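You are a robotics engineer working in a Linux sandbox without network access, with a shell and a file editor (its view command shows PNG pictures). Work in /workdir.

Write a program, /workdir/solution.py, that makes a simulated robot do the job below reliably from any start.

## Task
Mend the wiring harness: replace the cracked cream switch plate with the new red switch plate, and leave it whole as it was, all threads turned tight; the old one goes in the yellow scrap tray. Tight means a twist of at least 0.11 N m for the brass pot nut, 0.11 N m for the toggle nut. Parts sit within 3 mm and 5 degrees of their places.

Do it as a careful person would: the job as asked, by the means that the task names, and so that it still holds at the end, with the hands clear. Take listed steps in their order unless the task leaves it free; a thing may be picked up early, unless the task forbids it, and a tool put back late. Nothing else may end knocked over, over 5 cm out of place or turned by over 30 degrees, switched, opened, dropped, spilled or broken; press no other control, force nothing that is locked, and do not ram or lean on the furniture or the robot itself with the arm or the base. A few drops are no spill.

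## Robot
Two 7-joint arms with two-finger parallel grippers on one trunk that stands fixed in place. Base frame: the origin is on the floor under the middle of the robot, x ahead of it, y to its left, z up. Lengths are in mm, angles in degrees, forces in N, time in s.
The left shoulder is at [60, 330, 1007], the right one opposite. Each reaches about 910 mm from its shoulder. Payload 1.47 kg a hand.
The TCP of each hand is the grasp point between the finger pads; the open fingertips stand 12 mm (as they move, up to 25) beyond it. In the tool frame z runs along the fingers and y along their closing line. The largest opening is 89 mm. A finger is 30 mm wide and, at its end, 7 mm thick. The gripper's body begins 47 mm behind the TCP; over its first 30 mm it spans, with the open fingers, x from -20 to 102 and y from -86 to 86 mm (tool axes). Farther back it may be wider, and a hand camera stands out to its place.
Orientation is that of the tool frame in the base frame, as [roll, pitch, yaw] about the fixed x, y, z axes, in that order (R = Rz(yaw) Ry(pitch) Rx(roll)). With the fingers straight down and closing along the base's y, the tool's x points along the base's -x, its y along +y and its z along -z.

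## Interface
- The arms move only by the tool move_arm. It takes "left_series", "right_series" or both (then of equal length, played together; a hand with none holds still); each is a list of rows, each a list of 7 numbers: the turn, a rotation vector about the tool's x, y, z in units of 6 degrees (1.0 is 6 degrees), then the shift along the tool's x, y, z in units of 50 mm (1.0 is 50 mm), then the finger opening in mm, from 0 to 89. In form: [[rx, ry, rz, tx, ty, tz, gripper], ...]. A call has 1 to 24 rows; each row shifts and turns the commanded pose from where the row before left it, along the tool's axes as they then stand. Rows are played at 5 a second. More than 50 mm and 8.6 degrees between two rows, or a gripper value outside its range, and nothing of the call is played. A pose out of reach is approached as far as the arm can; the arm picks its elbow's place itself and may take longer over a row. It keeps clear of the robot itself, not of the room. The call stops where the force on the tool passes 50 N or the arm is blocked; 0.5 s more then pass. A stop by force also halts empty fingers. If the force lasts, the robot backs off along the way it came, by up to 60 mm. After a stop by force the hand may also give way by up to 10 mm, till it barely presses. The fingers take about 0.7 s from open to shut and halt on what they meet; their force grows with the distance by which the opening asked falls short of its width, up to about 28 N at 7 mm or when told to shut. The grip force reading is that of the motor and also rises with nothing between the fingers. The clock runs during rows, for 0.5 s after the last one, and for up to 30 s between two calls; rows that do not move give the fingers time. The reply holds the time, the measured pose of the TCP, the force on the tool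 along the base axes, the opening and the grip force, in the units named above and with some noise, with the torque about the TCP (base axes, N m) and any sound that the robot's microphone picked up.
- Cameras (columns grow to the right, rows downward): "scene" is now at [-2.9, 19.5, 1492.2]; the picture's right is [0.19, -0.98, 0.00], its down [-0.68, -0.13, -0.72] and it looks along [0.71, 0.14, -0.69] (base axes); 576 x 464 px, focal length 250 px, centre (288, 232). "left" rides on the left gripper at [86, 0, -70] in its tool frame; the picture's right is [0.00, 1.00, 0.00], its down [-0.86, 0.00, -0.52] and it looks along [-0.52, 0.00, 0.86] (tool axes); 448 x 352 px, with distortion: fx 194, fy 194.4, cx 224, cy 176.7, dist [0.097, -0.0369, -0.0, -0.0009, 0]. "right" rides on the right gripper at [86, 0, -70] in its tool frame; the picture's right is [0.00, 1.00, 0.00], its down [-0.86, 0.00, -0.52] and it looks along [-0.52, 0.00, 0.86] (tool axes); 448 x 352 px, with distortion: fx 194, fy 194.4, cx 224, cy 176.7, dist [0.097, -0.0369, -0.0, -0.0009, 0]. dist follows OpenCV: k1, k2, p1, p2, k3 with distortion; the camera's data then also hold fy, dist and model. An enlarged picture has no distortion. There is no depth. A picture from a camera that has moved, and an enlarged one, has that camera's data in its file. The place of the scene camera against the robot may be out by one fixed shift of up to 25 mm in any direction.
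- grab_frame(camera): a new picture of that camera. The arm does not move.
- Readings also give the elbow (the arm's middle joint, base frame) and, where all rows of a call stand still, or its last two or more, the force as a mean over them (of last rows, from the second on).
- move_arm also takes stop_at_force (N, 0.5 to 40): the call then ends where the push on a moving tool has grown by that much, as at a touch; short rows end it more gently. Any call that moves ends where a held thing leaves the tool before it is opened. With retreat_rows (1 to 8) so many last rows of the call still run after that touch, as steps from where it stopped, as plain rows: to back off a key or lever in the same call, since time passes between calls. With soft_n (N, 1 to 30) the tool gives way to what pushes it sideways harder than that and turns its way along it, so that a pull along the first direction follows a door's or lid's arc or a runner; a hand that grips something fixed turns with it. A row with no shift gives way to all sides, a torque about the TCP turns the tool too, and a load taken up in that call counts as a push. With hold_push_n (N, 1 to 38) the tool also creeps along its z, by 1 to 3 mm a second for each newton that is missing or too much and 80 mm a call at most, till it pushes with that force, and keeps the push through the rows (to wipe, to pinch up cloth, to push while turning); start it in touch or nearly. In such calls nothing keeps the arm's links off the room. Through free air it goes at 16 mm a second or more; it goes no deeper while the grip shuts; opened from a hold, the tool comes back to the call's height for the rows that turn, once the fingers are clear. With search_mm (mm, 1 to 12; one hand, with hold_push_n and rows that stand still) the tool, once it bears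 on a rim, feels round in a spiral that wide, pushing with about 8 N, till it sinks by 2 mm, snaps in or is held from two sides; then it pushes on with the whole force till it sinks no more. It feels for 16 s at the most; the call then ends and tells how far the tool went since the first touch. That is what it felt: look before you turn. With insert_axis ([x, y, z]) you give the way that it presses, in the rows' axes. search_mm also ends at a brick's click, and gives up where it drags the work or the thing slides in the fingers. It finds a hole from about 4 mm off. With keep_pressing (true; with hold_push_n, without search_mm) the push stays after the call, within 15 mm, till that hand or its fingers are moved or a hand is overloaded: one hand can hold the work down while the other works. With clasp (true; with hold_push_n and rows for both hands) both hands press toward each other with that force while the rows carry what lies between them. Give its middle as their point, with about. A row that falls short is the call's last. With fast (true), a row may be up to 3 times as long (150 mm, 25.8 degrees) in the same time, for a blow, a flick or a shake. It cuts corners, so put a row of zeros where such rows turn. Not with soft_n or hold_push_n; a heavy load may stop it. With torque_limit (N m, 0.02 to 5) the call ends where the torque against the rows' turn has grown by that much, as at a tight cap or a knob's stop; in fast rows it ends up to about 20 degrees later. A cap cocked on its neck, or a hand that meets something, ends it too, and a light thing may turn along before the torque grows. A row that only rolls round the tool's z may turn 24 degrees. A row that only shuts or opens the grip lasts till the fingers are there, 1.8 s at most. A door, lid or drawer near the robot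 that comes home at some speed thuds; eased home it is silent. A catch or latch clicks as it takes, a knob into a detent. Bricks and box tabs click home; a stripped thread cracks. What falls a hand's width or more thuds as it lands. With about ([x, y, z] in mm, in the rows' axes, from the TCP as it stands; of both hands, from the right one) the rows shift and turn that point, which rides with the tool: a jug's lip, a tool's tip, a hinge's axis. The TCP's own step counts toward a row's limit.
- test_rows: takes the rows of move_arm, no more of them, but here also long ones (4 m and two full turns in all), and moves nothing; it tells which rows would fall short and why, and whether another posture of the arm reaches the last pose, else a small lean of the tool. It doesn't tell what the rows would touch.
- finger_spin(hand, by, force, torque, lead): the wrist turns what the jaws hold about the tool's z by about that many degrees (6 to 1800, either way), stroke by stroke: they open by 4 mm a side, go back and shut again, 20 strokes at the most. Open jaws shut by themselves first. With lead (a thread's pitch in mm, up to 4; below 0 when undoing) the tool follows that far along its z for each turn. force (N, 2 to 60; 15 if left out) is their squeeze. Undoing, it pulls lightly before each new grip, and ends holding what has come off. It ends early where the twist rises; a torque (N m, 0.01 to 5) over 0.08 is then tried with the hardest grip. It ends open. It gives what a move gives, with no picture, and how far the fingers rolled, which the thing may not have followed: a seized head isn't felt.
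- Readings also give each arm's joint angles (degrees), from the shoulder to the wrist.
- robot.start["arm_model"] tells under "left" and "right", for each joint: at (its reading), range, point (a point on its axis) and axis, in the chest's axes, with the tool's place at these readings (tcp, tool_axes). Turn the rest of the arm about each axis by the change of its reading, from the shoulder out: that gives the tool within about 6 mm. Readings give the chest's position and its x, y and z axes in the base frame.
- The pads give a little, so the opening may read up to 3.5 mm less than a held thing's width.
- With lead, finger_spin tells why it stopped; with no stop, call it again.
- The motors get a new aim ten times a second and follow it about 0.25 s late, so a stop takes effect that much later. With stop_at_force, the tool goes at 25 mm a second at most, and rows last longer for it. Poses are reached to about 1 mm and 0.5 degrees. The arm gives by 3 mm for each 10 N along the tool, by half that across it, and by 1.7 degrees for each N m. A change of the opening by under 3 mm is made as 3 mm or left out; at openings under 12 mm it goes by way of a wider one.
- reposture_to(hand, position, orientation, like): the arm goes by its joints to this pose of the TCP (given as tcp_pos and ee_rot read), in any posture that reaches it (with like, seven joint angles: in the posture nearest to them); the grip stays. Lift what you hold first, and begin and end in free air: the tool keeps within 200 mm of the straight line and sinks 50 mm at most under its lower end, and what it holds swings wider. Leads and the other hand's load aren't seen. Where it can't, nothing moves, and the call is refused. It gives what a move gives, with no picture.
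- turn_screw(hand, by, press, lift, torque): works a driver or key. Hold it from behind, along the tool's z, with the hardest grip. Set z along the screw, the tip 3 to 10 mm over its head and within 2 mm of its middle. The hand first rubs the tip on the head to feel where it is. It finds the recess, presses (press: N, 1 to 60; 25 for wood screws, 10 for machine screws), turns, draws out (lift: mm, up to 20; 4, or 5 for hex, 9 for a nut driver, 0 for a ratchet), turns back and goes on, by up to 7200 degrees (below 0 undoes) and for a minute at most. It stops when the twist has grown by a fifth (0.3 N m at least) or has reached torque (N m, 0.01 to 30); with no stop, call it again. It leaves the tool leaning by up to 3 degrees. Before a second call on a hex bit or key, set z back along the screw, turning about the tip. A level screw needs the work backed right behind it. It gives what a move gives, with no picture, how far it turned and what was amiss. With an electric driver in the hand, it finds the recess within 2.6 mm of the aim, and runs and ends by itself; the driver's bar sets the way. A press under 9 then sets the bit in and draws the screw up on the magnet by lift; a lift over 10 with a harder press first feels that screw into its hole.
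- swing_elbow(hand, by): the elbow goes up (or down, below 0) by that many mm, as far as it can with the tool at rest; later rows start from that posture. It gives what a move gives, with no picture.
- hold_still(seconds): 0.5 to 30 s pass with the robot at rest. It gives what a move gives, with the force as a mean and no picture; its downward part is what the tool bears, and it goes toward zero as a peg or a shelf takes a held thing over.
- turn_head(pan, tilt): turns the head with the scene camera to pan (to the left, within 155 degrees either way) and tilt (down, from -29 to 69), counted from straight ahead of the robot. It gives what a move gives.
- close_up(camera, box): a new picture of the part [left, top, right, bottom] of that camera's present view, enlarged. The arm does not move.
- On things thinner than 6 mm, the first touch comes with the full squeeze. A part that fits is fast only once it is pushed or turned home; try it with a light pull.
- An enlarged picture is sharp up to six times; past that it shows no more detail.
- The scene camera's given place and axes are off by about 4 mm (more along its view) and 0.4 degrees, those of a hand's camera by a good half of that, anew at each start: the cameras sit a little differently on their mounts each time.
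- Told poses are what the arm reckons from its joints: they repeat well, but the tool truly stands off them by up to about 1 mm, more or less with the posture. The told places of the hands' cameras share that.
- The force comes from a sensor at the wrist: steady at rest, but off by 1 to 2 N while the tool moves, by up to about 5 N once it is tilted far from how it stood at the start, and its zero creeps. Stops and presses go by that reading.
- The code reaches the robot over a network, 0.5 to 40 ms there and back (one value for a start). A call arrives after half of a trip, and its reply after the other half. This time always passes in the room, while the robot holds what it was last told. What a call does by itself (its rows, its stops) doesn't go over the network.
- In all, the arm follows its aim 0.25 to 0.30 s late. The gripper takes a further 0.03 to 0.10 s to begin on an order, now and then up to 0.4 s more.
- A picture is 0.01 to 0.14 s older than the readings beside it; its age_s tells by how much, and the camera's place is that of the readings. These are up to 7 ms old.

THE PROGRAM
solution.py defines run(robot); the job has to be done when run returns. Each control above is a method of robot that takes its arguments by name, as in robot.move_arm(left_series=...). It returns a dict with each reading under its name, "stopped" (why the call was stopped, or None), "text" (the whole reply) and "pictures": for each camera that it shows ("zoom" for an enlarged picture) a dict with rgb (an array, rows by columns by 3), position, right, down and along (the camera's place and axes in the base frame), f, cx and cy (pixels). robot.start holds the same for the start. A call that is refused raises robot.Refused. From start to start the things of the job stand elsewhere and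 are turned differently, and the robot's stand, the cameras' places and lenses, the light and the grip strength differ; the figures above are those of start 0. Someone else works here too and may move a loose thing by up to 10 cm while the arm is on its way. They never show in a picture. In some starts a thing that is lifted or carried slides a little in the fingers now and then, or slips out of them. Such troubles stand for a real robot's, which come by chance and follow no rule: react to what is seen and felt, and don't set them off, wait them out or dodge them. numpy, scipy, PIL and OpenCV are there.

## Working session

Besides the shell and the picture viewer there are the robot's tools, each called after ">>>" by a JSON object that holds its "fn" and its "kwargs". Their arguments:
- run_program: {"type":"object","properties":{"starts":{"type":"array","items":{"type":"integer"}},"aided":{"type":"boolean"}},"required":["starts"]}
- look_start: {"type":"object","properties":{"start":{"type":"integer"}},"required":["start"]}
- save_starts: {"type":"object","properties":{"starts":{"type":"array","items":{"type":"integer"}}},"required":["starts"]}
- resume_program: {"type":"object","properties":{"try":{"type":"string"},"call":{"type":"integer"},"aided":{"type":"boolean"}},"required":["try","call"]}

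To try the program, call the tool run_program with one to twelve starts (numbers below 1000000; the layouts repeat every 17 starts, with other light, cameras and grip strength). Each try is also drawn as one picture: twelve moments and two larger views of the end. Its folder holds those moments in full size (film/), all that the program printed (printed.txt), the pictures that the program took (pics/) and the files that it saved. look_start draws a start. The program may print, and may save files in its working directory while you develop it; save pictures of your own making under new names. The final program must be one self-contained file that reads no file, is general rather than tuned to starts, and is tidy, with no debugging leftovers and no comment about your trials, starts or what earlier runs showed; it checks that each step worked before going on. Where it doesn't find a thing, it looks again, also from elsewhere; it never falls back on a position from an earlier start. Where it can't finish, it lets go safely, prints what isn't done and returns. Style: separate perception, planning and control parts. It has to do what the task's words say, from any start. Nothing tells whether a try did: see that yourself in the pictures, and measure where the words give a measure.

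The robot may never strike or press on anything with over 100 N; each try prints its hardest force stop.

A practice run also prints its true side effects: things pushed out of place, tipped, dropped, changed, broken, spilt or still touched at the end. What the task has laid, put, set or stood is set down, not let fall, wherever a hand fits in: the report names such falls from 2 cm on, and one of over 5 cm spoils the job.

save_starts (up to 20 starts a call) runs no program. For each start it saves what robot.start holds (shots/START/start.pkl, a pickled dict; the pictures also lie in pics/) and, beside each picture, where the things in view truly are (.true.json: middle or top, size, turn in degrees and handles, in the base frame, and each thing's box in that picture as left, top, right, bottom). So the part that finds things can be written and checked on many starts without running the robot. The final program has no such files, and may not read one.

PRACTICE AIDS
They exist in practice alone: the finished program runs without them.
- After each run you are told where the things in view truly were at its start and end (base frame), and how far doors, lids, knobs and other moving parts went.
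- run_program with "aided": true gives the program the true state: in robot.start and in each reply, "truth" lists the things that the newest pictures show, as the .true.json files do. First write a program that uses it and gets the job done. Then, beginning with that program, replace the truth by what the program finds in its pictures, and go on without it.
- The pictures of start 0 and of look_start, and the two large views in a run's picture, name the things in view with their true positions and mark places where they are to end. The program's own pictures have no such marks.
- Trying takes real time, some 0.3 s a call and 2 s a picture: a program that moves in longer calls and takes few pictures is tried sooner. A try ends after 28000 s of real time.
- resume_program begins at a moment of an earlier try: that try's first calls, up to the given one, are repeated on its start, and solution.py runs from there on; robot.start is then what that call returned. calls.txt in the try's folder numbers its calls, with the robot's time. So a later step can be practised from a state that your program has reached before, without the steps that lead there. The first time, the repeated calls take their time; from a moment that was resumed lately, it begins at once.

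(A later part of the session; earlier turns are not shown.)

```bash
cd /workdir; cat src/22_things.py src/24_cams.py
```

```text
# ======================================================================================================
# Perception: the things of the job
# ======================================================================================================

BENCH_HEIGHT = 900.0        # the first guess; the hands measure it


@dataclass(eq=False)
class Kind:
    """A kind of small round part. Its frame lies in the middle of its underside."""
    name: str
    body: Shape
    face: Shape             # the sharp rims of its ends, which show better than its mirroring sides
    width: float
    height: float
    seat: float             # of its underside over the plate
    pitch: float = 0.0      # of its thread
    two_faced: bool = True  # it is the same either way up

    @property
    def shape(self):
        return self.body + self.face

    def middle_height(self, tilt):
        """How high its middle is over what it rests on."""
        return (self.height * abs(math.cos(math.radians(tilt))) + self.width * math.sin(math.radians(tilt))) / 2

    def poses_about(self, middle):
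        """A choice of all its poses with the middle at a point."""
        poses = []
        for tilt in (0, 30, 60, 90) if self.two_faced else (0, 45, 90, 135, 180):
            count = max(1, round(20 * math.sin(math.radians(tilt))))
            for axes in (tipped(360.0 * k / count, tilt) for k in range(count)):
                poses.append(Pose(middle - self.height / 2 * axes[:, 2], axes))
        return poses

    def middle(self, pose):
        return pose.place(self.height / 2 * UP)

    def foot(self, pose):
        """The point under its middle on what it rests on."""
        return self.middle(pose) - self.middle_height(pose.tilt) * UP

    def end_for_end(self, pose):
        return pose.nudged([0.0, 0.0, self.body.corners[:, 2].max(), 0.0, 180.0, 0.0])


def ring(name, width, height, radii, sunk, seat, pitch=0.0):
    """A bevelled ring, from the radii of its bore, its top and its side."""
    bore, top, side = radii
    body = lathed((top, 0.0), (side, 0.5), (side, height - 0.5), (top, height))
    face = rim(circle(top, height)) + rim(circle(bore, height - sunk))
    return Kind(name, body, face + face.placed(Pose(height * UP, tipped(0.0, 180.0))), width, height, seat, pitch)


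WASHER = ring("washer", 26.0, 4.0, (5.41, 12.42, 12.9), sunk=0.0, seat=0.0)
POT_NUT = ring("brass pot nut", 17.0, 5.0, (4.64, 8.04, 8.3), sunk=0.5, seat=4.0, pitch=0.8)
TOGGLE_NUT = ring("toggle nut", 20.2, 6.0, (5.89, 9.55, 9.8), sunk=0.5, seat=0.0, pitch=1.0)
KNOB = Kind("knob", lathed((9.3, 0.0), (9.3, 14.6), (8.0, 16.3)),
            rim(circle(8.0, 16.3)) + rim(circle(9.3, 0.0)[::-1]) + rim(circle(3.2, 0.0)[::-1]),
            19.0, 18.0, seat=11.0, two_faced=False)

# The holder's frame lies in the middle of the plate's top, with x toward the toggle switch.
PLATE_LENGTH, PLATE_WIDTH, PLATE_THICKNESS, PLATE_HEIGHT = 170.0, 38.0, 2.0, 44.0
PLATE = slab(PLATE_LENGTH, PLATE_WIDTH, 19.0, -PLATE_THICKNESS, 0.0)
BASE = slab(200.0, 84.0, 5.0, -PLATE_HEIGHT, -36.0)
HARNESS = slab(150.0, 30.0, 1.0, -36.0, -PLATE_THICKNESS)
SHAFT = lathed((3.0, 9.0), (3.0, 20.9)) + lathed((3.0, 20.9), (2.3, 22.0)) + rim(circle(2.3, 22.0))
LEVER = lathed((2.6, 13.5), (4.0, 22.8), (2.5, 26.0))
TRAY_FLOOR, REST_HEIGHT = 4.0, 17.0
TRAY = slab(208.0, 84.0, 8.0, 0.0, 24.0) + rim(rounded_rectangle(202.0, 78.0, 6.0, 24.0))
TRAY_WALLS = Shape([(box(*sides, (0.0, 24.0)), True) for sign in (-1, 1) for sides in (
    ((-104, 104), (39 * sign, 42 * sign)), ((101 * sign, 104 * sign), (-42, 42)))])
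REST = slab(190.0, 96.0, 4.0, 0.0, 7.0) + Shape([(box((x - 4, x + 4), (-48, 48), (7, 15)), True) for x in (-28, 28)])
REST_OFFSET = 26.0      # of its middle from that of the new plate, away from the holder
BOARD_HEIGHT, PEG_HEIGHT = 8.0, 12.0
BOARD = slab(204.0, 92.0, 4.0, -BOARD_HEIGHT, 0.0)
PEGS = sum((lathed((6.2 + more, 0.0), (6.2 + more, 6.0), (4.1 + more, PEG_HEIGHT)).placed(Pose(np.array([x, y, 0.0])))
            for x, y, more in ((-76.5, -24, 0), (-76.5, 24, 0), (-25.5, -24, 0), (-25.5, 24, 0), (25.5, 24, 1))), Shape())


@dataclass(eq=False)
class Post:
    """A threaded bushing on the holder, with the shaft or lever that stands out of it."""
    x: float
    radius: float
    thread_top: float
    stem: Shape
    top: float

    @property
    def frame(self):
        return Pose(np.array([self.x, 0.0, 0.0]))

    def shape(self, kinds):
        """How the post looks with these kinds of parts on it, in the holder's frame."""
        shape, covered = Shape(), 0.0
        for kind in sorted(kinds, key=lambda kind: kind.seat):
            shape += kind.shape.placed(Pose(kind.seat * UP))
            covered = kind.seat + kind.height
        if covered < self.thread_top:
            shape += lathed((self.radius, covered), (self.radius, self.thread_top - 0.2))
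        return (shape + self.stem if covered < self.top else shape).placed(self.frame)


END_POT, MIDDLE_POT = Post(-54.0, 4.75, 9.0, SHAFT, 22.0), Post(0.0, 4.75, 9.0, SHAFT, 22.0)
TOGGLE = Post(56.0, 5.85, 6.0, LEVER, 26.0)
POSTS = (END_POT, MIDDLE_POT, TOGGLE)
HOLES = sum((rim(circle(post.radius + 0.5, 0.0, post.x)) for post in POSTS), Shape())


def gripper_shape(opening):
    """The fingers with their links and the near face of the gripper's body, in the tool frame."""
    tip, inner = tip_length(opening), opening / 2
    layers = [(box((-20, 50), (-86, 86), (-47, -48)), True)]
    for side in (np.array([1, 1, 1]), np.array([1, -1, 1])):
        end = box((-15.5, 15.5), (inner - 0.6, inner + 8), (tip + 0.5, tip - 25))
        link = np.vstack([box((-15.5, 15.5), (inner, inner + 22), (tip - 20,)), box((-20, 20), (inner, 70), (-47,))])
        layers += [(end * side, True), (link * side, True)]
    return Shape(layers)


CAMERA_HOUSING = Shape([(box((0, 102), (-35, 35), (-47, -77)), True)])


# ======================================================================================================
# Perception: the cameras
# ======================================================================================================

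class BenchMap:
    """A picture of the head's camera laid out on the bench, with its colours counted from the bench's grey."""

    CELL = 3.0

    def __init__(self, view):
        self.view = view
        xs, ys = np.arange(280.0, 960.0, self.CELL), np.arange(-600.0, 600.0, self.CELL)
        self.points = np.dstack([*np.meshgrid(xs, ys, indexing="ij"), np.full((len(xs), len(ys)), BENCH_HEIGHT + 5)])
        pixels = view.project(self.points)
        self.seen = view.shows(pixels)
        red, green, blue = np.moveaxis(np.log(view.sample(cv2.GaussianBlur(view.rgb, None, 0.7), pixels) + 4), 2, 0)
        colours = np.dstack([red - green, blue - green, green])
        dark = colours[self.seen & (green <= np.median(green[self.seen]))]
        grey = np.median(dark, axis=0)
        for _ in range(8):
            grey = np.average(dark, axis=0, weights=np.exp(-(((dark - grey) / [0.1, 0.1, 0.3]) ** 2).sum(axis=1)))
        self.red, self.blue, self.light = np.moveaxis(colours - grey, 2, 0)
        self.yellow = (self.blue < -0.6) & (np.abs(self.red) < 0.45) & (self.light > 0.6)

    def patches(self, mask, length, width, height):
        """The best few poses of oblongs of this size in a mask, at a height over the bench."""
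        ticks = self.CELL * np.arange(-45, 46)
        cells = np.dstack([*np.meshgrid(ticks, ticks, indexing="ij"), np.zeros((91, 91))])
        yaws, scores = np.arange(0.0, 180.0, 6.0), []
        for yaw in yaws:
            outside = (np.abs(cells @ yawed(yaw))[..., :2] - [length / 2, width / 2]).max(axis=2)
            inside, band = outside < 0, (outside > 5) & (outside < 20)
            kernel = inside / inside.sum() - band / band.sum()
            scores.append(cv2.filter2D((mask & self.seen).astype(np.float32), -1, kernel, borderType=cv2.BORDER_CONSTANT))
        score, yaw = np.max(scores, axis=0), yaws[np.argmax(scores, axis=0)]
        poses = []
        while len(poses) < 4 and score.max() > 0.12:
            cell = np.unravel_index(score.argmax(), score.shape)
            poses.append(Pose(self.view.at_height(self.points[cell], BENCH_HEIGHT + height), yawed(yaw[cell])))
            score[np.linalg.norm(self.points - self.points[cell], axis=2) < length / 2] = 0.0
        return poses

    def find(self, shape, poses):
        turned = [pose.turned(yaw) for pose in poses for yaw in (-3, 3)]
        match = turned and search(self.view, shape, turned, 18.0, 2.0, [4, 4, 8, 0, 0, 3])
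        return match.pose if match and match.quality > 0.5 else None

    def holder(self, shape):
        blue = (self.red < -0.11) & (self.blue > 0.03) & (self.light > 0.1)
        return self.find(shape, [pose.raised(36.0) for pose in self.patches(blue, 200.0, 84.0, 8.0)])

    def new_plate(self):
        red = (self.red > 0.55) & (self.blue > -0.35)
        return self.find(PLATE, self.patches(red, PLATE_LENGTH - 6, PLATE_WIDTH - 4, REST_HEIGHT)[:1])

    def tray(self):
        return self.find(TRAY, [pose.raised(-12.0) for pose in self.patches(self.yellow, 208.0, 84.0, 12.0)[:1]])

    def peg_board(self):
        wood = (self.red > 0.08) & (self.blue < -0.15) & (self.light > 0.8)
        return self.find(BOARD, self.patches(wood & ~self.yellow, 204.0, 92.0, BOARD_HEIGHT)[:1])

    def floor_plan(self, holder, known):
        """For each point: how far the bare bench round the holder reaches, and whether an unknown thing covers it."""
        plain = self.seen & (np.hypot(self.red, self.blue) < 0.15) & (np.abs(self.light) < 0.45)
        areas, _ = ndimage.label(ndimage.binary_opening(plain))
        near = np.abs(holder.local(self.points)[..., :2] / [115.0, 57.0]).max(axis=2) < 1
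        bare = np.isin(areas, areas[near & (areas > 0)])
        room = self.CELL * ndimage.distance_transform_edt(np.pad(bare, 1))[1:-1, 1:-1]
        behind_front_edge = np.maximum.accumulate(bare, axis=0)
        self.view.hide(known)
        unknown = ndimage.binary_erosion(self.view.shows(self.view.project(self.points)), iterations=4)
        return room.ravel(), (behind_front_edge & unknown & ~bare).ravel()


class HandCamera:
    """Takes enlarged pictures with a hand's camera, and corrects them for how it sits on its mount."""

    def __init__(self, robot, side, tool):
        self.robot, self.side = robot, side
        self.frame = View(robot.grab_frame(camera=side)["pictures"][side])
        self.told_mount = self.mount = self.frame.eye.seen_from(tool)
        self.calibrated = False

    def look(self, tool, opening, points):
        """A picture that just holds the points, with the gripper left out."""
        self.frame.eye = tool.carrying(self.mount)
        size, pixels = self.frame.size, self.frame.project(points)
        low, high = np.clip(pixels.min(axis=0) - 4, 0, size), np.clip(pixels.max(axis=0) + 4, 0, size)
        half = size / 2 * np.clip(((high - low) / size).max(), 1 / 6, 1.0)
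        middle = np.clip((low + high) / 2, half, size - half)
        box = [float(v) for v in np.clip(np.concatenate([middle - half, middle + half]), 0, np.tile(size, 2))]
        view = View(self.robot.close_up(camera=self.side, box=box)["pictures"]["zoom"])
        view.tool = view.eye.carrying(self.told_mount.inverse())
        view.eye = view.tool.carrying(self.mount)
        view.hide(gripper_shape(opening).placed(view.tool))
        return view

    def calibrate(self, sightings, shape):
        """From pictures of a level thing taken half a turn apart: corrects the mount and gives the thing's pose."""
        views = [view for view, _ in sightings]
        level = Pose(np.mean([pose.pos for _, pose in sightings], axis=0), yawed(sightings[0][1].yaw))
        shift = Pose(np.mean([(pose.pos - level.pos) @ view.tool.axes for view, pose in sightings], axis=0) * [1, 1, 0])

        def unknowns(change):
            return level.nudged([*change[:3], 0, 0, change[3]]), shift.nudged([*change[4:6], 0, *change[6:], 0])

        def poses(change):
            thing, error = unknowns(change)
            return [view.tool.carrying(error).carrying(thing.seen_from(view.tool)) for view in views]

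        thing, error = unknowns(align(views, shape, poses, [3, 3, 3, 1, 3, 3, 0.2, 0.2], 4.0))
        self.mount, self.calibrated = self.mount.seen_from(error), True
        return thing

    def correct_height(self, seen, felt):
        self.mount = Pose(self.mount.pos + (seen - felt) * UP, self.mount.axes)


def surroundings(shape, pose, margin):
    """Points round a thing, for a picture with a margin."""
    corners = pose.place(shape.corners[::4])
    return np.vstack([corners + [x, y, 0.0] for x in (-margin, margin) for y in (-margin, margin)])


def find_oblong(view, outline, details, poses, reach, leeway):
    """Finds a thing by its outline, and tells by its details which way round it lies."""
    match = search(view, outline, poses, reach, 1.0 if reach < 15 else 2.0, leeway)
    end = max((0, 180), key=lambda end: fit(view, details, match.pose.turned(end), [0.3, 0.3, 0.3, 0, 0, 0.1]).quality)
    pose = fit(view, outline + details, match.pose.turned(end), leeway, 3.0).pose
    return rate(view, outline, pose)


def locate_part(views, kind, middles, last_axis):
    """How a part lies, at any tilt. Its ends are hard to tell apart, so the way in which it last pointed counts too."""
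    leeway, middle = [2, 2, 2, 8, 8, 0], middles.mean(axis=0)
    match = locate(views, kind.shape, kind.poses_about(middle), middles - middle, leeway)
    ends = match, fit_to_all(views, kind.shape, kind.end_for_end(match.pose), leeway)
    if kind.two_faced:
        return min(ends, key=lambda end: end.pose.tilt)
    return max(ends, key=lambda end: end.quality + 0.1 * end.pose.axes[:2, 2] @ last_axis[:2])


def plate_poses(middle, yaws, pitches=(0,), rolls=(0,)):
    return [Pose(middle, tipped(yaw, pitch) @ turn([roll, 0.0, 0.0])) for yaw, pitch, roll in box(yaws, pitches, rolls)]


def spot_plate(view, middle, yaw, is_red):
    """The rough pose of a red or cream plate near a place, in a wide picture; None if there is none."""
    poses = [pose for height in (4.0, 30.0, 60.0)
             for pose in plate_poses(middle + height * UP, yaw + np.arange(-60, 61, 4), rolls=(0, -45, 45))]
    for match in scan(view, PLATE, poses, 96.0, 4.0, wary=True):
        red, blue = view.tint(match.pose.place(box(np.arange(-75.0, 76.0, 10.0), (-12.0, 12.0), (0.0,))))
        if red > 0.4 if is_red else abs(red) < 0.25 and blue < -0.15:
            return match.pose
    return None


def locate_plate(views, rough, middles):
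    """How a plate lies, at any tilt and either way round."""
    leeway, middle = [2, 2, 2, 6, 3, 2], np.mean(middles, axis=0)
    poses = plate_poses(middle, rough.yaw + np.array([-6, -3, 0, 3, 6]), np.arange(-30, 31, 6), np.arange(-60, 61, 20))
    pose = locate(views, PLATE, poses, middles - middle, leeway).pose
    return ranked(fit_to_all(views, PLATE + HOLES, pose.turned(end), leeway) for end in (0, 180))[0]


def steadied(view, shape, match, expected):
    """A picture tells a plate's depth and tilt poorly: if they are close to the expected ones, these are taken."""
    if abs(match.pose.pos[2] - expected.pos[2]) > 3.5 or match.pose.seen_from(expected).tilt > 4.0:
        return match
    axes = yawed(match.pose.yaw - expected.yaw) @ expected.axes
    return fit(view, shape, Pose(view.at_height(match.pose.pos, expected.pos[2]), axes), [1, 1, 0, 0, 0, 0.5])


def held_pose(view, shape, taken, is_round):
    """Where a thing lies in the fingers, in the tool frame. Since it was taken it can have slid and turned.

    A bevel makes a round part look smaller and so lower than it is: low matches have to be clearly better.
    """
    start, spin = view.tool.carrying(taken), 0.0 if is_round else 0.7
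    starts = [start.nudged([0, 0, z, 0, tilt, 0]) for z in (3, 0, -3, -7) for tilt in (0, -12, 12, -24, 24)]
    unmoved = search(view, shape, [start], 4.0, 0.5, [1, 0.7, 0, 2, 0, spin]).pose
    leeway = [2, 0.7, 2, 2, 6, spin]
    matches = candidates(view, shape, starts, 8.0, 0.7, leeway) + [fit(view, shape, unmoved, leeway, 3.0)]
    if is_round:
        match = max(matches, key=lambda match: match.quality - 0.03 * max(start.pos[2] - match.pose.pos[2], 0.0))
    else:
        match = steadied(view, shape, ranked(matches)[0], start)
    return Match(match.pose.seen_from(view.tool), match.quality)
```

```bash
cd /workdir; cat src/30_ctrl.py
```

```text
# ======================================================================================================
# Control
# ======================================================================================================

class Hand:
    """One arm with its gripper and camera. It keeps track of the commanded pose and checks each move."""

    ROW_SHIFT, ROW_TURN, ROW_ROLL, MAX_ROWS = 40.0, 8.0, 23.0, 24

    def __init__(self, robot, side):
        self.robot, self.side, self.sounds = robot, side, ""
        self.read(robot.start)
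        self.adopt_pose()
        self.camera = HandCamera(robot, side, self.pose)
        self.aim_opening = min(self.opening, WIDE_OPEN)

    def read(self, reply):
        value = lambda name: reply[f"{self.side}_{name}"]
        self.pos = np.array(value("tcp_pos"), float)
        self.axes = Rotation.from_euler("xyz", value("ee_rot"), degrees=True).as_matrix()
        self.force = np.array(reply.get(f"{self.side}_mean force", value("force")), float)
        self.twist = -float(np.dot(value("wrist_torque"), self.axes[:, 2]))
        self.opening, self.joints = value("opening"), list(value("joint angles"))
        self.stopped = reply["stopped"]
        self.sounds += "".join(line for line in reply["text"].splitlines() if line.startswith("heard"))

    def call(self, control, **arguments):
        try:
            self.read(getattr(self.robot, control)(**arguments))
        except self.robot.Refused as refusal:
            raise Fault(f"{control} was refused for the {self.side} arm: {refusal}")
        if self.stopped and "left the tool" in self.stopped:
            self.adopt_pose()
            raise Slipped("it slipped out of the fingers")

    def adopt_pose(self):
        self.aim, self.aim_axes = self.pos.copy(), self.axes.copy()

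    @property
    def pose(self):
        return Pose(self.pos, self.axes)

    @property
    def tip(self):
        """The point between the fingertips."""
        return self.pos + self.axes[:, 2] * tip_length(self.opening)

    @property
    def wrist(self):
        """How far the wrist is rolled clockwise from the middle of its range."""
        return self.joints[6] * (1 if self.side == "right" else -1)

    def misses(self, pos, axes, shift, angle):
        return np.linalg.norm(self.pos - pos) > shift or np.linalg.norm(turn_vector(axes.T @ self.axes)) > angle

    def still_rows(self, count):
        return [[0.0] * 6 + [self.aim_opening]] * count

    def rows_to(self, pos, axes, step, roll, roll_step):
        """Rows along a straight line. With no roll given, the tool rolls the way round that the wrist allows."""
        z0, z1 = self.aim_axes[:, 2], axes[:, 2]
        normal = np.cross(z0, z1)
        swung = math.degrees(math.atan2(np.linalg.norm(normal), z0 @ z1))
        swing = normal / max(np.linalg.norm(normal), 1e-9) * swung
        if roll is None:
            shoulder = SHOULDERS[self.side]
            roll = -self.wrist - wrap(bearing(pos - shoulder) - bearing(self.aim - shoulder))
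        roll += wrap(turn_vector((turn(swing) @ self.aim_axes).T @ axes)[2] - roll)
        turning = abs(roll) / roll_step if swung < 1e-6 else (abs(roll) + swung) / self.ROW_TURN
        count = max(1, math.ceil(np.linalg.norm(pos - self.aim) / step), math.ceil(turning))
        rows, before = [], self.aim_axes
        for k in range(1, count + 1):
            after = turn(swing * k / count) @ self.aim_axes @ yawed(roll * k / count)
            shift = before.T @ (pos - self.aim) / count
            rows.append([*turn_vector(before.T @ after).round(7) / 6, *shift / 50, self.aim_opening])
            before = after
        return rows

    def play(self, rows, **options):
        rows = [[float(v) for v in row] for row in rows]
        for first in range(0, len(rows), self.MAX_ROWS):
            self.call("move_arm", **{f"{self.side}_series": rows[first:first + self.MAX_ROWS]}, **options)
            if self.stopped:
                break

    def move(self, pos=None, axes=None, step=ROW_SHIFT, roll=None, roll_step=ROW_TURN, rest=0, **stops):
        """Goes toward a pose. Tells whether a stop that was asked for came, and fails on any other."""
        pos = self.aim if pos is None else np.array(pos, float)
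        axes = self.aim_axes if axes is None else axes
        self.play(self.rows_to(pos, axes, step, roll, roll_step) + self.still_rows(rest), **stops)
        way = pos - self.aim
        if not self.stopped:
            self.aim, self.aim_axes = pos.copy(), axes.copy()
        elif "row's line" in self.stopped and np.linalg.norm(way) > 0.1:
            self.aim = self.aim + unit(way) * ((self.pos - self.aim) @ unit(way))
        else:
            self.adopt_pose()
        if self.stopped and not stops:
            raise Fault(f"the {self.side} arm was stopped: {self.stopped}")
        return bool(self.stopped)

    def set_pose(self, pos, axes):
        """Commands a pose that the tool is already close to, which clears what the rows' sum has drifted."""
        self.call("reposture_to", hand=self.side, position=[float(v) for v in pos], like=self.joints,
                  orientation=[float(v) for v in Rotation.from_matrix(axes).as_euler("xyz", degrees=True)])
        self.aim, self.aim_axes = pos.copy(), axes.copy()

    def travel(self, pos=None, axes=None, opening=None, step=ROW_SHIFT, exact=False):
        """Goes to a pose in free air and makes sure that it has arrived."""
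        pos = self.aim if pos is None else np.array(pos, float)
        axes = self.aim_axes if axes is None else axes
        if opening is not None:
            self.aim_opening = float(np.clip(opening, 0.0, WIDE_OPEN))
        for _ in range(3):
            self.move(pos, axes, step, rest=1)
            if not self.misses(pos, axes, 5.0, 3.0):
                break
            self.adopt_pose()
        else:
            raise Fault(f"the {self.side} arm does not reach {pos.round()}")
        if exact or self.misses(pos, axes, 1.5, 0.7):
            self.set_pose(pos, axes)

    def home_in(self, tool, point):
        """Takes the last tenths of a millimetre off a held point's way to where a pose puts it, by aiming past."""
        for _ in range(4):
            shift, spin = at(tool.place(point) - self.pose.place(point), 0.0), turn_vector(tool.axes @ self.axes.T)[2]
            if np.linalg.norm(shift) > 0.25 or abs(spin) > 0.2:
                self.move(self.aim + 0.8 * shift, yawed(spin) @ self.aim_axes, rest=1)

    def rise(self, height, step=ROW_SHIFT, **stops):
        return self.move(at(self.aim, height), step=step, **stops)

    def descend(self, lowest, slow=7.0, force=2.0):
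        """Goes straight down, the last stretch slowly, and tells whether it came to bear on something."""
        if self.aim[2] > lowest + slow + 2 and self.rise(lowest + slow, step=3.0, stop_at_force=force + 1):
            return True
        return self.aim[2] > lowest + 0.1 and self.rise(lowest, step=1.0, stop_at_force=force)

    def lift(self, height, force):
        """Goes straight up, slowly at first, and fails if something holds it back."""
        for z, step in ((min(self.aim[2] + 12, height), 2.0), (height, 5.0)):
            if self.rise(z, step, stop_at_force=force):
                raise Fault("it is caught")

    def resists_pull(self):
        """Tries with a light pull whether the held thing is fast."""
        height = self.aim[2]
        fast = self.rise(height + 3.0, step=0.75, stop_at_force=3.0)
        self.rise(height)
        return fast

    def feel_into_place(self, width, push=4.0):
        """Feels round in a spiral till the held part sinks, then takes the push off it."""
        down = [float(v) for v in self.aim_axes.T @ -UP]
        self.play(self.still_rows(3), hold_push_n=push, search_mm=width, insert_axis=down)
        self.set_pose(self.pos + 0.5 * UP, self.aim_axes)

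    def set_fingers(self, opening):
        """Opens or shuts the fingers. The arm yields upward where they bear on something, so the aim follows."""
        self.aim_opening = float(np.clip(opening, 0.0, WIDE_OPEN))
        self.play(self.still_rows(1))
        if self.stopped:
            self.adopt_pose()
        elif self.pos[2] - self.aim[2] > 0.9:
            self.aim[2] = self.pos[2]
        return self.opening

    def grip(self, width):
        """Shuts the fingers and makes sure that they hold something of this width."""
        if not width - 3.5 < self.set_fingers(0.0) < width + 1.5:
            raise Fault(f"the fingers closed to {self.opening:.1f} mm where {width:.0f} mm were expected")

    def roll_by(self, degrees, pos=None, roll_step=ROW_ROLL, **stops):
        """Rolls the tool clockwise about its axis. Returns how far it got."""
        before = self.aim_axes
        stopped = self.move(pos, before @ yawed(degrees), roll=degrees, roll_step=roll_step, **stops)
        if not stopped:
            return degrees
        middle = degrees / 2
        return middle + wrap(turn_vector(before.T @ self.axes)[2] - middle)

    def mean_twist(self, readings=4):
        """The twist with which the held thing resists a clockwise roll."""
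        twists = [self.twist]
        for _ in range(readings - 1):
            self.play(self.still_rows(1))
            twists.append(self.twist)
        return float(np.mean(twists))


class NutDriver:
    """Turns a nut with the fingertips, stroke by stroke. Way 1 is clockwise, way -1 undoes."""

    STROKE = 225.0              # whole flats of the nut, so that each new grip lies on flats again
    THREAD = 6.05 * 360.0       # from loose to tight
    SEATED_TWIST, ENOUGH_TWIST, AIM_TWIST = 0.15, 0.15, 0.19

    def __init__(self, hand, kind, seat, way):
        """Brings the fingertips down round the nut till they touch its seat."""
        self.hand, self.kind, self.way = hand, kind, way
        self.axes = downward(bearing(seat - SHOULDERS[hand.side]) - 180.0 + way * self.STROKE / 2)
        hand.travel(at(seat, hand.aim[2]), self.axes, opening=kind.width + 8)
        hand.travel(opening=kind.width + 4.5, exact=True)
        level = seat[2] + tip_length(hand.opening)
        if not hand.descend(level - 2.5) or hand.pos[2] > level + 2.0:
            raise Fault(f"the fingers do not get down round the {kind.name}")
        self.middle = at(seat, hand.pos[2] + 1.15)
        hand.move(self.middle + 0.25 * way * UP, rest=1)

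    def stroke(self, **stops):
        self.hand.grip(self.kind.width)
        return self.hand.roll_by(self.way * self.STROKE, self.middle - 0.25 * self.way * UP, **stops)

    def wind_back(self):
        """Lets go and rolls back by whole flats."""
        hand, start = self.hand, self.middle + 0.25 * self.way * UP
        axes = self.axes @ yawed(wrap(turn_vector(self.axes.T @ hand.aim_axes)[2], 45.0))
        hand.set_fingers(self.kind.width + 8)
        hand.move(start, axes, roll_step=hand.ROW_ROLL)
        if hand.misses(start, axes, 1.0, 0.7):
            hand.travel(exact=True)

    def undo(self):
        """Ends with the loose nut in the fingers."""
        for count in range(1, 22):
            self.stroke()
            if count * self.STROKE > self.THREAD and not self.hand.resists_pull():
                return
            self.wind_back()
        raise Fault(f"the {self.kind.name} does not come off")

    def start(self):
        for _ in range(3):
            self.stroke()
            started = self.hand.resists_pull()
            self.wind_back()
            if started:
                return
        raise Fault(f"the {self.kind.name} does not take the thread")

    def run_down(self):
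        """Turns a started nut till it is tight, and returns the twist that it took."""
        turned = self.STROKE
        for _ in range(14):
            rolled = self.stroke(torque_limit=self.SEATED_TWIST)
            turned += rolled
            self.wind_back()
            if rolled < self.STROKE or turned > self.THREAD:
                twist = self.tighten()
                if twist >= self.ENOUGH_TWIST:
                    return twist
        raise Fault(f"the {self.kind.name} does not get tight")

    def tighten(self):
        """Rolls on through a flat in small steps. Returns the greatest twist that two steps in a row averaged."""
        hand, twists, greatest = self.hand, [0.0], 0.0
        zero = hand.mean_twist()
        hand.grip(self.kind.width)
        while len(twists) <= 16 and greatest < self.AIM_TWIST:
            hand.roll_by(4.0, self.middle)
            twists.append(hand.twist - zero)
            greatest = max(greatest, float(np.mean(twists[-2:])))
        self.wind_back()
        return greatest
```

```bash
cd /workdir; cat src/40_plan.py
```

```text
# ======================================================================================================
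# Planning: where things are, and which arm takes them how
# ======================================================================================================

HOVER = 63.0        # of the TCP over the fitted plate: the fingertips then pass over the knobs
HEADING = {"right": -90.0, "left": 90.0}
FAR_LEAN = 25.0                             # of the tool, for a part beyond its upright reach
TIP_OVER_FROM, TIP_OVER_TO = -20.0, 45.0    # its lean in taking a toppled part and in setting it down


@dataclass(eq=False)
class Part:
    """A small part of the harness."""
    kind: Kind
    post: Post
    fitted: bool = True
    pose: Pose = None       # where it was last seen while it is off its post
    tumbled: bool = False   # it has fallen since, and may lie at any tilt
    blocked: list = field(default_factory=list)     # the tool's poses in which it could not be taken there

    @property
    def name(self):
        return self.kind.name

    @property
    def shape(self):
        return self.kind.shape

    @property
    def width(self):
        return self.kind.width

    @property
    def foot(self):
        return self.kind.foot(self.pose)

    @property
    def upright(self):
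        return self.pose.tilt < 10.0

    @property
    def toppled(self):
        """It would not fall upright if it were set down as it is."""
        return self.pose.tilt > (65.0 if self.kind.two_faced else 35.0)


@dataclass(eq=False)
class Plate:
    name: str
    fitted: bool
    pose: Pose = None
    tumbled: bool = False
    blocked: list = field(default_factory=list)
    shape = PLATE + HOLES
    width = PLATE_WIDTH


class Layout:
    """What is known of the things on the bench."""

    def __init__(self):
        pots = (END_POT, MIDDLE_POT)
        self.knobs = [Part(KNOB, post) for post in pots]
        self.nuts = [Part(POT_NUT, post) for post in pots] + [Part(TOGGLE_NUT, TOGGLE)]
        self.washers = [Part(WASHER, post) for post in pots]
        self.parts = self.knobs + self.nuts + self.washers
        self.old_plate, self.new_plate = Plate("old plate", True), Plate("new plate", False)
        self.holder = self.tray = self.rest = self.board = None
        self.spots = self.room = None       # points of the bench, and how far it is bare round each
        self.covered = None                 # which of them lie under an unknown thing

    @property
    def bench(self):
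        return self.holder.pos[2] - PLATE_HEIGHT if self.holder else BENCH_HEIGHT

    @property
    def hover(self):
        return self.bench + PLATE_HEIGHT + HOVER

    @property
    def holder_outline(self):
        return BASE + PLATE if self.old_plate.fitted or self.new_plate.fitted else BASE

    @property
    def pegs(self):
        return PEGS.placed(self.board) if self.board else Shape()

    def kinds_on(self, post):
        return [part.kind for part in self.parts if part.post is post and part.fitted]

    def posts_shape(self):
        return sum((post.shape(self.kinds_on(post)) for post in POSTS), Shape())

    def things(self, but=None):
        """The shape of all known things as they stand."""
        shape = (self.holder_outline + HARNESS + self.posts_shape()).placed(self.holder)
        shape += TRAY_WALLS.placed(self.tray) + REST.placed(self.rest)
        if self.board:
            shape += (BOARD + PEGS).placed(self.board)
        for thing in self.parts + [self.old_plate, self.new_plate]:
            if thing is not but and not thing.fitted:
                shape += thing.shape.placed(thing.pose)
        return shape

    def mark_of(self, post):
        """What shows where a post's axis is, however far its nut is turned down."""
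        kinds = self.kinds_on(post)
        if KNOB not in kinds and any(kind.pitch for kind in kinds):
            return ((WASHER.body if WASHER in kinds else Shape()) + post.stem).placed(post.frame)
        return post.shape(kinds)

    def seat(self, part):
        return self.holder.place([part.post.x, 0.0, part.kind.seat])

    def thread_start(self, nut):
        return self.holder.place([nut.post.x, 0.0, nut.post.thread_top])

    def lying_level(self, plate_pose):
        """A plate's pose if it lies flat on whatever is at about its height."""
        tops = self.bench + np.array([PLATE_THICKNESS, TRAY_FLOOR + PLATE_THICKNESS, REST_HEIGHT, PLATE_HEIGHT])
        return Pose(at(plate_pose.pos, tops[np.abs(tops - plate_pose.pos[2]).argmin()]), yawed(plate_pose.yaw))

    def in_tray(self, plate):
        return np.all(np.abs(self.tray.local(plate.pose.place(PLATE.corners))) < [104.0, 42.0, 16.0])

    def along_holder(self, side):
        """The tool's axes for work on the holder: the camera looks along it, toward the arm's own side."""
        return downward(HEADING[side] + wrap(self.holder.yaw - HEADING[side], 180.0))

    def margin(self, side, position):
        return reach_margin(side, at(position, self.hover), downward(0.0))

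    def side_for(self, *positions):
        """The arm that reaches the first position and, if it can be, the next; the right one by choice."""
        return max(("right", "left"), key=lambda side: [min(self.margin(side, p), 5.0) for p in positions])

    def distances(self, position):
        return np.linalg.norm((self.spots - position)[:, :2], axis=1)

    def rule_out(self, position, radius):
        self.room = np.minimum(self.room, np.maximum(self.distances(position) - radius, 0.0))

    def loose_parts(self, but):
        return [part for part in self.parts if part is not but and not part.fitted]

    def may_lie_at(self, part, position):
        """Tells whether what looks like a part at a position is neither inside the bench nor another part."""
        for other in self.parts:
            place = self.seat(other) if other.fitted else other.foot
            apart = np.linalg.norm((position - place)[:2])
            if other is not part and apart < 11.0 and position[2] < place[2] + other.kind.height - 2.0:
                return False
        return position[2] > self.bench - 6.0

    def meets_other_part(self, part, line):
        """Tells whether a line of sight runs through the middle of another part."""
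        poses = [(other.kind, Pose(self.seat(other)) if other.fitted else other.pose) for other in self.parts
                 if other is not part]
        return any(np.linalg.norm(line - kind.middle(pose), axis=1).min() < 6.0 for kind, pose in poses)

    def places_in_line(self, view, point):
        """Where the middle of a loose part can be if it shows at a point: low, or else on the holder."""
        places = np.array([view.at_height(point, self.bench + height) for height in np.arange(1.0, 68.0, 2.0)])
        over_holder = np.all(np.abs(self.holder.local(places)[:, :2]) < [90.0, 28.0], axis=1)
        return places[over_holder | (places[:, 2] < self.bench + 28.0)]

    def free_spot(self, side, thing):
        """A roomy spot of bare bench within reach, near the holder and clear of the loose parts."""
        merit = 20 * np.minimum(self.room, 35) + 6 * np.minimum(self.room, 80)
        merit -= self.distances(self.holder.pos) + 0.3 * self.distances(SHOULDERS[side])
        later_side = self.side_for(self.seat(thing)) if thing in self.parts else side
        radius = np.linalg.norm(thing.shape.corners[:, :2], axis=1).max()
        usable = (self.room > radius + 2.0) & ((self.spots - self.tray.pos) @ (self.tray.pos - self.holder.pos) < 0)
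        for other in self.loose_parts(but=thing):
            usable &= self.distances(other.pose.pos) > radius + 40.0
        spots = (at(spot, self.bench) for spot in self.spots[usable][np.argsort(-merit[usable])]
                 if min(self.margin(side, spot), self.margin(later_side, spot)) > 15.0)
        best, most_room = None, -np.inf
        for spot in itertools.islice(spots, 0, 600, 4):
            room = self.room_round(thing, spot, self.tools_round(side, thing, spot, 0.0)).max(initial=-20.0)
            if room > most_room:
                best, most_room = spot, room
            if room > 4.5:
                break
        if best is None:
            raise Fault(f"there is no room for the {thing.name}")
        return best

    def room_round(self, part, foot, tools):
        """How much room the closing fingers and the camera have in each pose, among what rises above a foot."""
        points = np.vstack([self.things(but=part).roofs(), self.spots[self.covered] * [1, 1, 0] + (self.bench + 5) * UP])
        away, rise = np.linalg.norm((points - foot)[:, :2], axis=1), points[:, 2] - foot[2]
        points = points[(rise > 2.0) & (away < np.minimum(50.0 + rise, 120.0))]
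        local = np.array([tool.local(points) for tool in tools]).reshape(len(tools), len(points), 3)
        gripper = gripper_shape(part.width + 10.0) + gripper_shape(part.width) + CAMERA_HOUSING
        return gripper.gaps(local).min(axis=1, initial=6.0)

    def tools_round(self, side, part, foot, lean, offset=0.0, axis=UP):
        """The poses with the fingertips down round a part that the arm reaches, at headings all round."""
        tilt = math.degrees(math.acos(np.clip(axis[2], -1.0, 1.0)))
        first = bearing(axis) if 10.0 < tilt < 170.0 else self.holder.yaw
        depth = 0.6 * part.kind.middle_height(tilt) if isinstance(part, Part) else 0.0
        tools = [tool_round(foot, part.width + 10.0, first + turned, lean, offset, depth) for turned in range(0, 360, 30)]
        return [tool for tool in tools if ease_of(side, tool, tool.pos[2] + 25.0) > 0.0]

    @staticmethod
    def best_tool(side, part, tools, room, merits):
        """The best of these poses: roomy, plain, and unlike any that has failed."""
        if not tools:
            raise Fault(f"the {side} hand does not reach the place of the {part.name}")
        merits = np.where(room > 1.5, room / 2 + merits, 3 * room - 6.0 + np.minimum(merits, 0.0))
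        for k, tool in enumerate(tools):
            merits[k] -= abs(wrap(heading_of(tool.axes) - HEADING[side])) / 90
            merits[k] -= 4 * sum(likeness(tool, other) for other in part.blocked)
        return tools[merits.argmax()]

    def way_down(self, side, thing, spot, lean):
        """The tool's axes for setting a thing down."""
        tools = self.tools_round(side, thing, spot, lean)
        return self.best_tool(side, thing, tools, self.room_round(thing, spot, tools), 0.0).axes

    def way_round(self, side, part):
        """The tool's pose for taking a loose part by its sides; a toppled one, if it can be, so that it can be tipped up."""
        axis, tools, merits = part.pose.axes[:, 2], [], []
        grips = [(0.0, offset, -abs(offset) / 4) for offset in (0.0, -6.0, 6.0, -12.0, 12.0)]
        for lean, offset, merit in grips + [(FAR_LEAN, 0.0, -7.0), (TIP_OVER_FROM, 0.0, 6.0)]:
            for tool in self.tools_round(side, part, part.foot, lean, offset, axis):
                tips_up = part.toppled and (part.pose.tilt > 170.0 or tool.axes[:, 0] @ at(axis, 0.0) > 0.0)
                askew = abs(axis @ tool.axes[:, 1])
                if lean >= 0 or tips_up and askew < 0.2:
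                    tools.append(tool)
                    merits.append(merit - 25.0 * askew * (1.15 - askew))
        on_low_edge = np.minimum(self.room_round(part, part.kind.middle(part.pose) - 1.2 * UP, tools), 1.0)
        return self.best_tool(side, part, tools, np.maximum(self.room_round(part, part.foot, tools), on_low_edge), merits)

    def view_headings(self, side, position):
        """Two headings at which a hand's camera sees a position with the holder behind it."""
        along = np.clip(self.holder.local(position)[0], -70.0, 70.0)
        inward = bearing(self.holder.place([along, 0.0, 0.0]) - position)
        headings = inward + np.array([-40.0, 40.0, -110.0, 110.0])
        return [heading for heading in headings if abs(wrist_roll(side, position, heading)) < 150.0][:2]


def tool_round(foot, opening, heading, lean, offset, depth):
    """The tool's pose with the fingertips down at a foot. Leaning ones cross its axis at a depth above the foot."""
    axes = downward(heading, lean)
    tip = foot + offset * axes[:, 0]
    if lean:
        tip = tip + depth * UP + (math.copysign(15.0, lean) - depth / axes[2, 0]) * axes[:, 0]
    return Pose(tip - tip_length(opening) * axes[:, 2], axes)


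def likeness(tool, other):
    """How much two poses of the tool cover the same ground, from zero to one."""
    turned = wrap(heading_of(tool.axes) - heading_of(other.axes), 180.0)
    return math.exp(-(turned / 45.0) ** 2 - (np.linalg.norm((tool.pos - other.pos)[:2]) / 14.0) ** 2)


def plate_grip(end, lean, depth=6.0):
    """A plate's pose in the tool frame when the pads take the middles of its long edges."""
    axes, tip = downward(end, lean), -(depth + PLATE_THICKNESS / 2) * UP
    if lean:
        slope = math.tan(math.radians(lean))
        ahead = (min(depth / slope, 30.0 * math.cos(math.radians(lean))) - depth * slope) / 2
        tip = tip + ahead * yawed(end)[:, 0] + 15.0 * axes[:, 0]
    return Pose(tip - tip_length(PLATE_WIDTH) * axes[:, 2], axes).inverse()


def plate_tool(pose, grip):
    """The tool's pose for taking a plate. Of one that leans on something, it goes for the lower edge and leans less."""
    roll = math.degrees(math.asin(pose.axes[2, 1]))
    less = roll - np.clip(roll, -10.0, 10.0)
    frame = pose.nudged([0.0, 0.0, 0.0, -less, 0.0, 0.0]).raised(-PLATE_WIDTH / 2 * abs(math.sin(math.radians(less))))
    return frame.carrying(grip.inverse())


def ease_of(side, tool, hover):
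    """How easily an arm takes a tool pose and the one above it: below zero it cannot."""
    margin = min(reach_margin(side, at(tool.pos, z), tool.axes) for z in (tool.pos[2], hover + 12.0))
    return min(margin - 6.0, 150.0 - abs(wrist_roll(side, tool.pos, heading_of(tool.axes))))


def choose_plate_grip(source, targets, hover, side_in_use):
    """The arm and the grip that reach a plate and one of its targets, with as little lean as will do."""
    options = []
    for side, end, lean in itertools.product(SHOULDERS, (0.0, 180.0), (0.0, 15.0, 30.0, 45.0)):
        grip = plate_grip(end, lean)
        ease = lambda pose: ease_of(side, plate_tool(pose, grip), hover)
        worst = min(ease(source), max(map(ease, targets)))
        options.append((10 * min(worst, 8.0) - lean + 20.0 * (side == side_in_use), side, grip))
    return max(options, key=lambda option: option[0])[1:]
```

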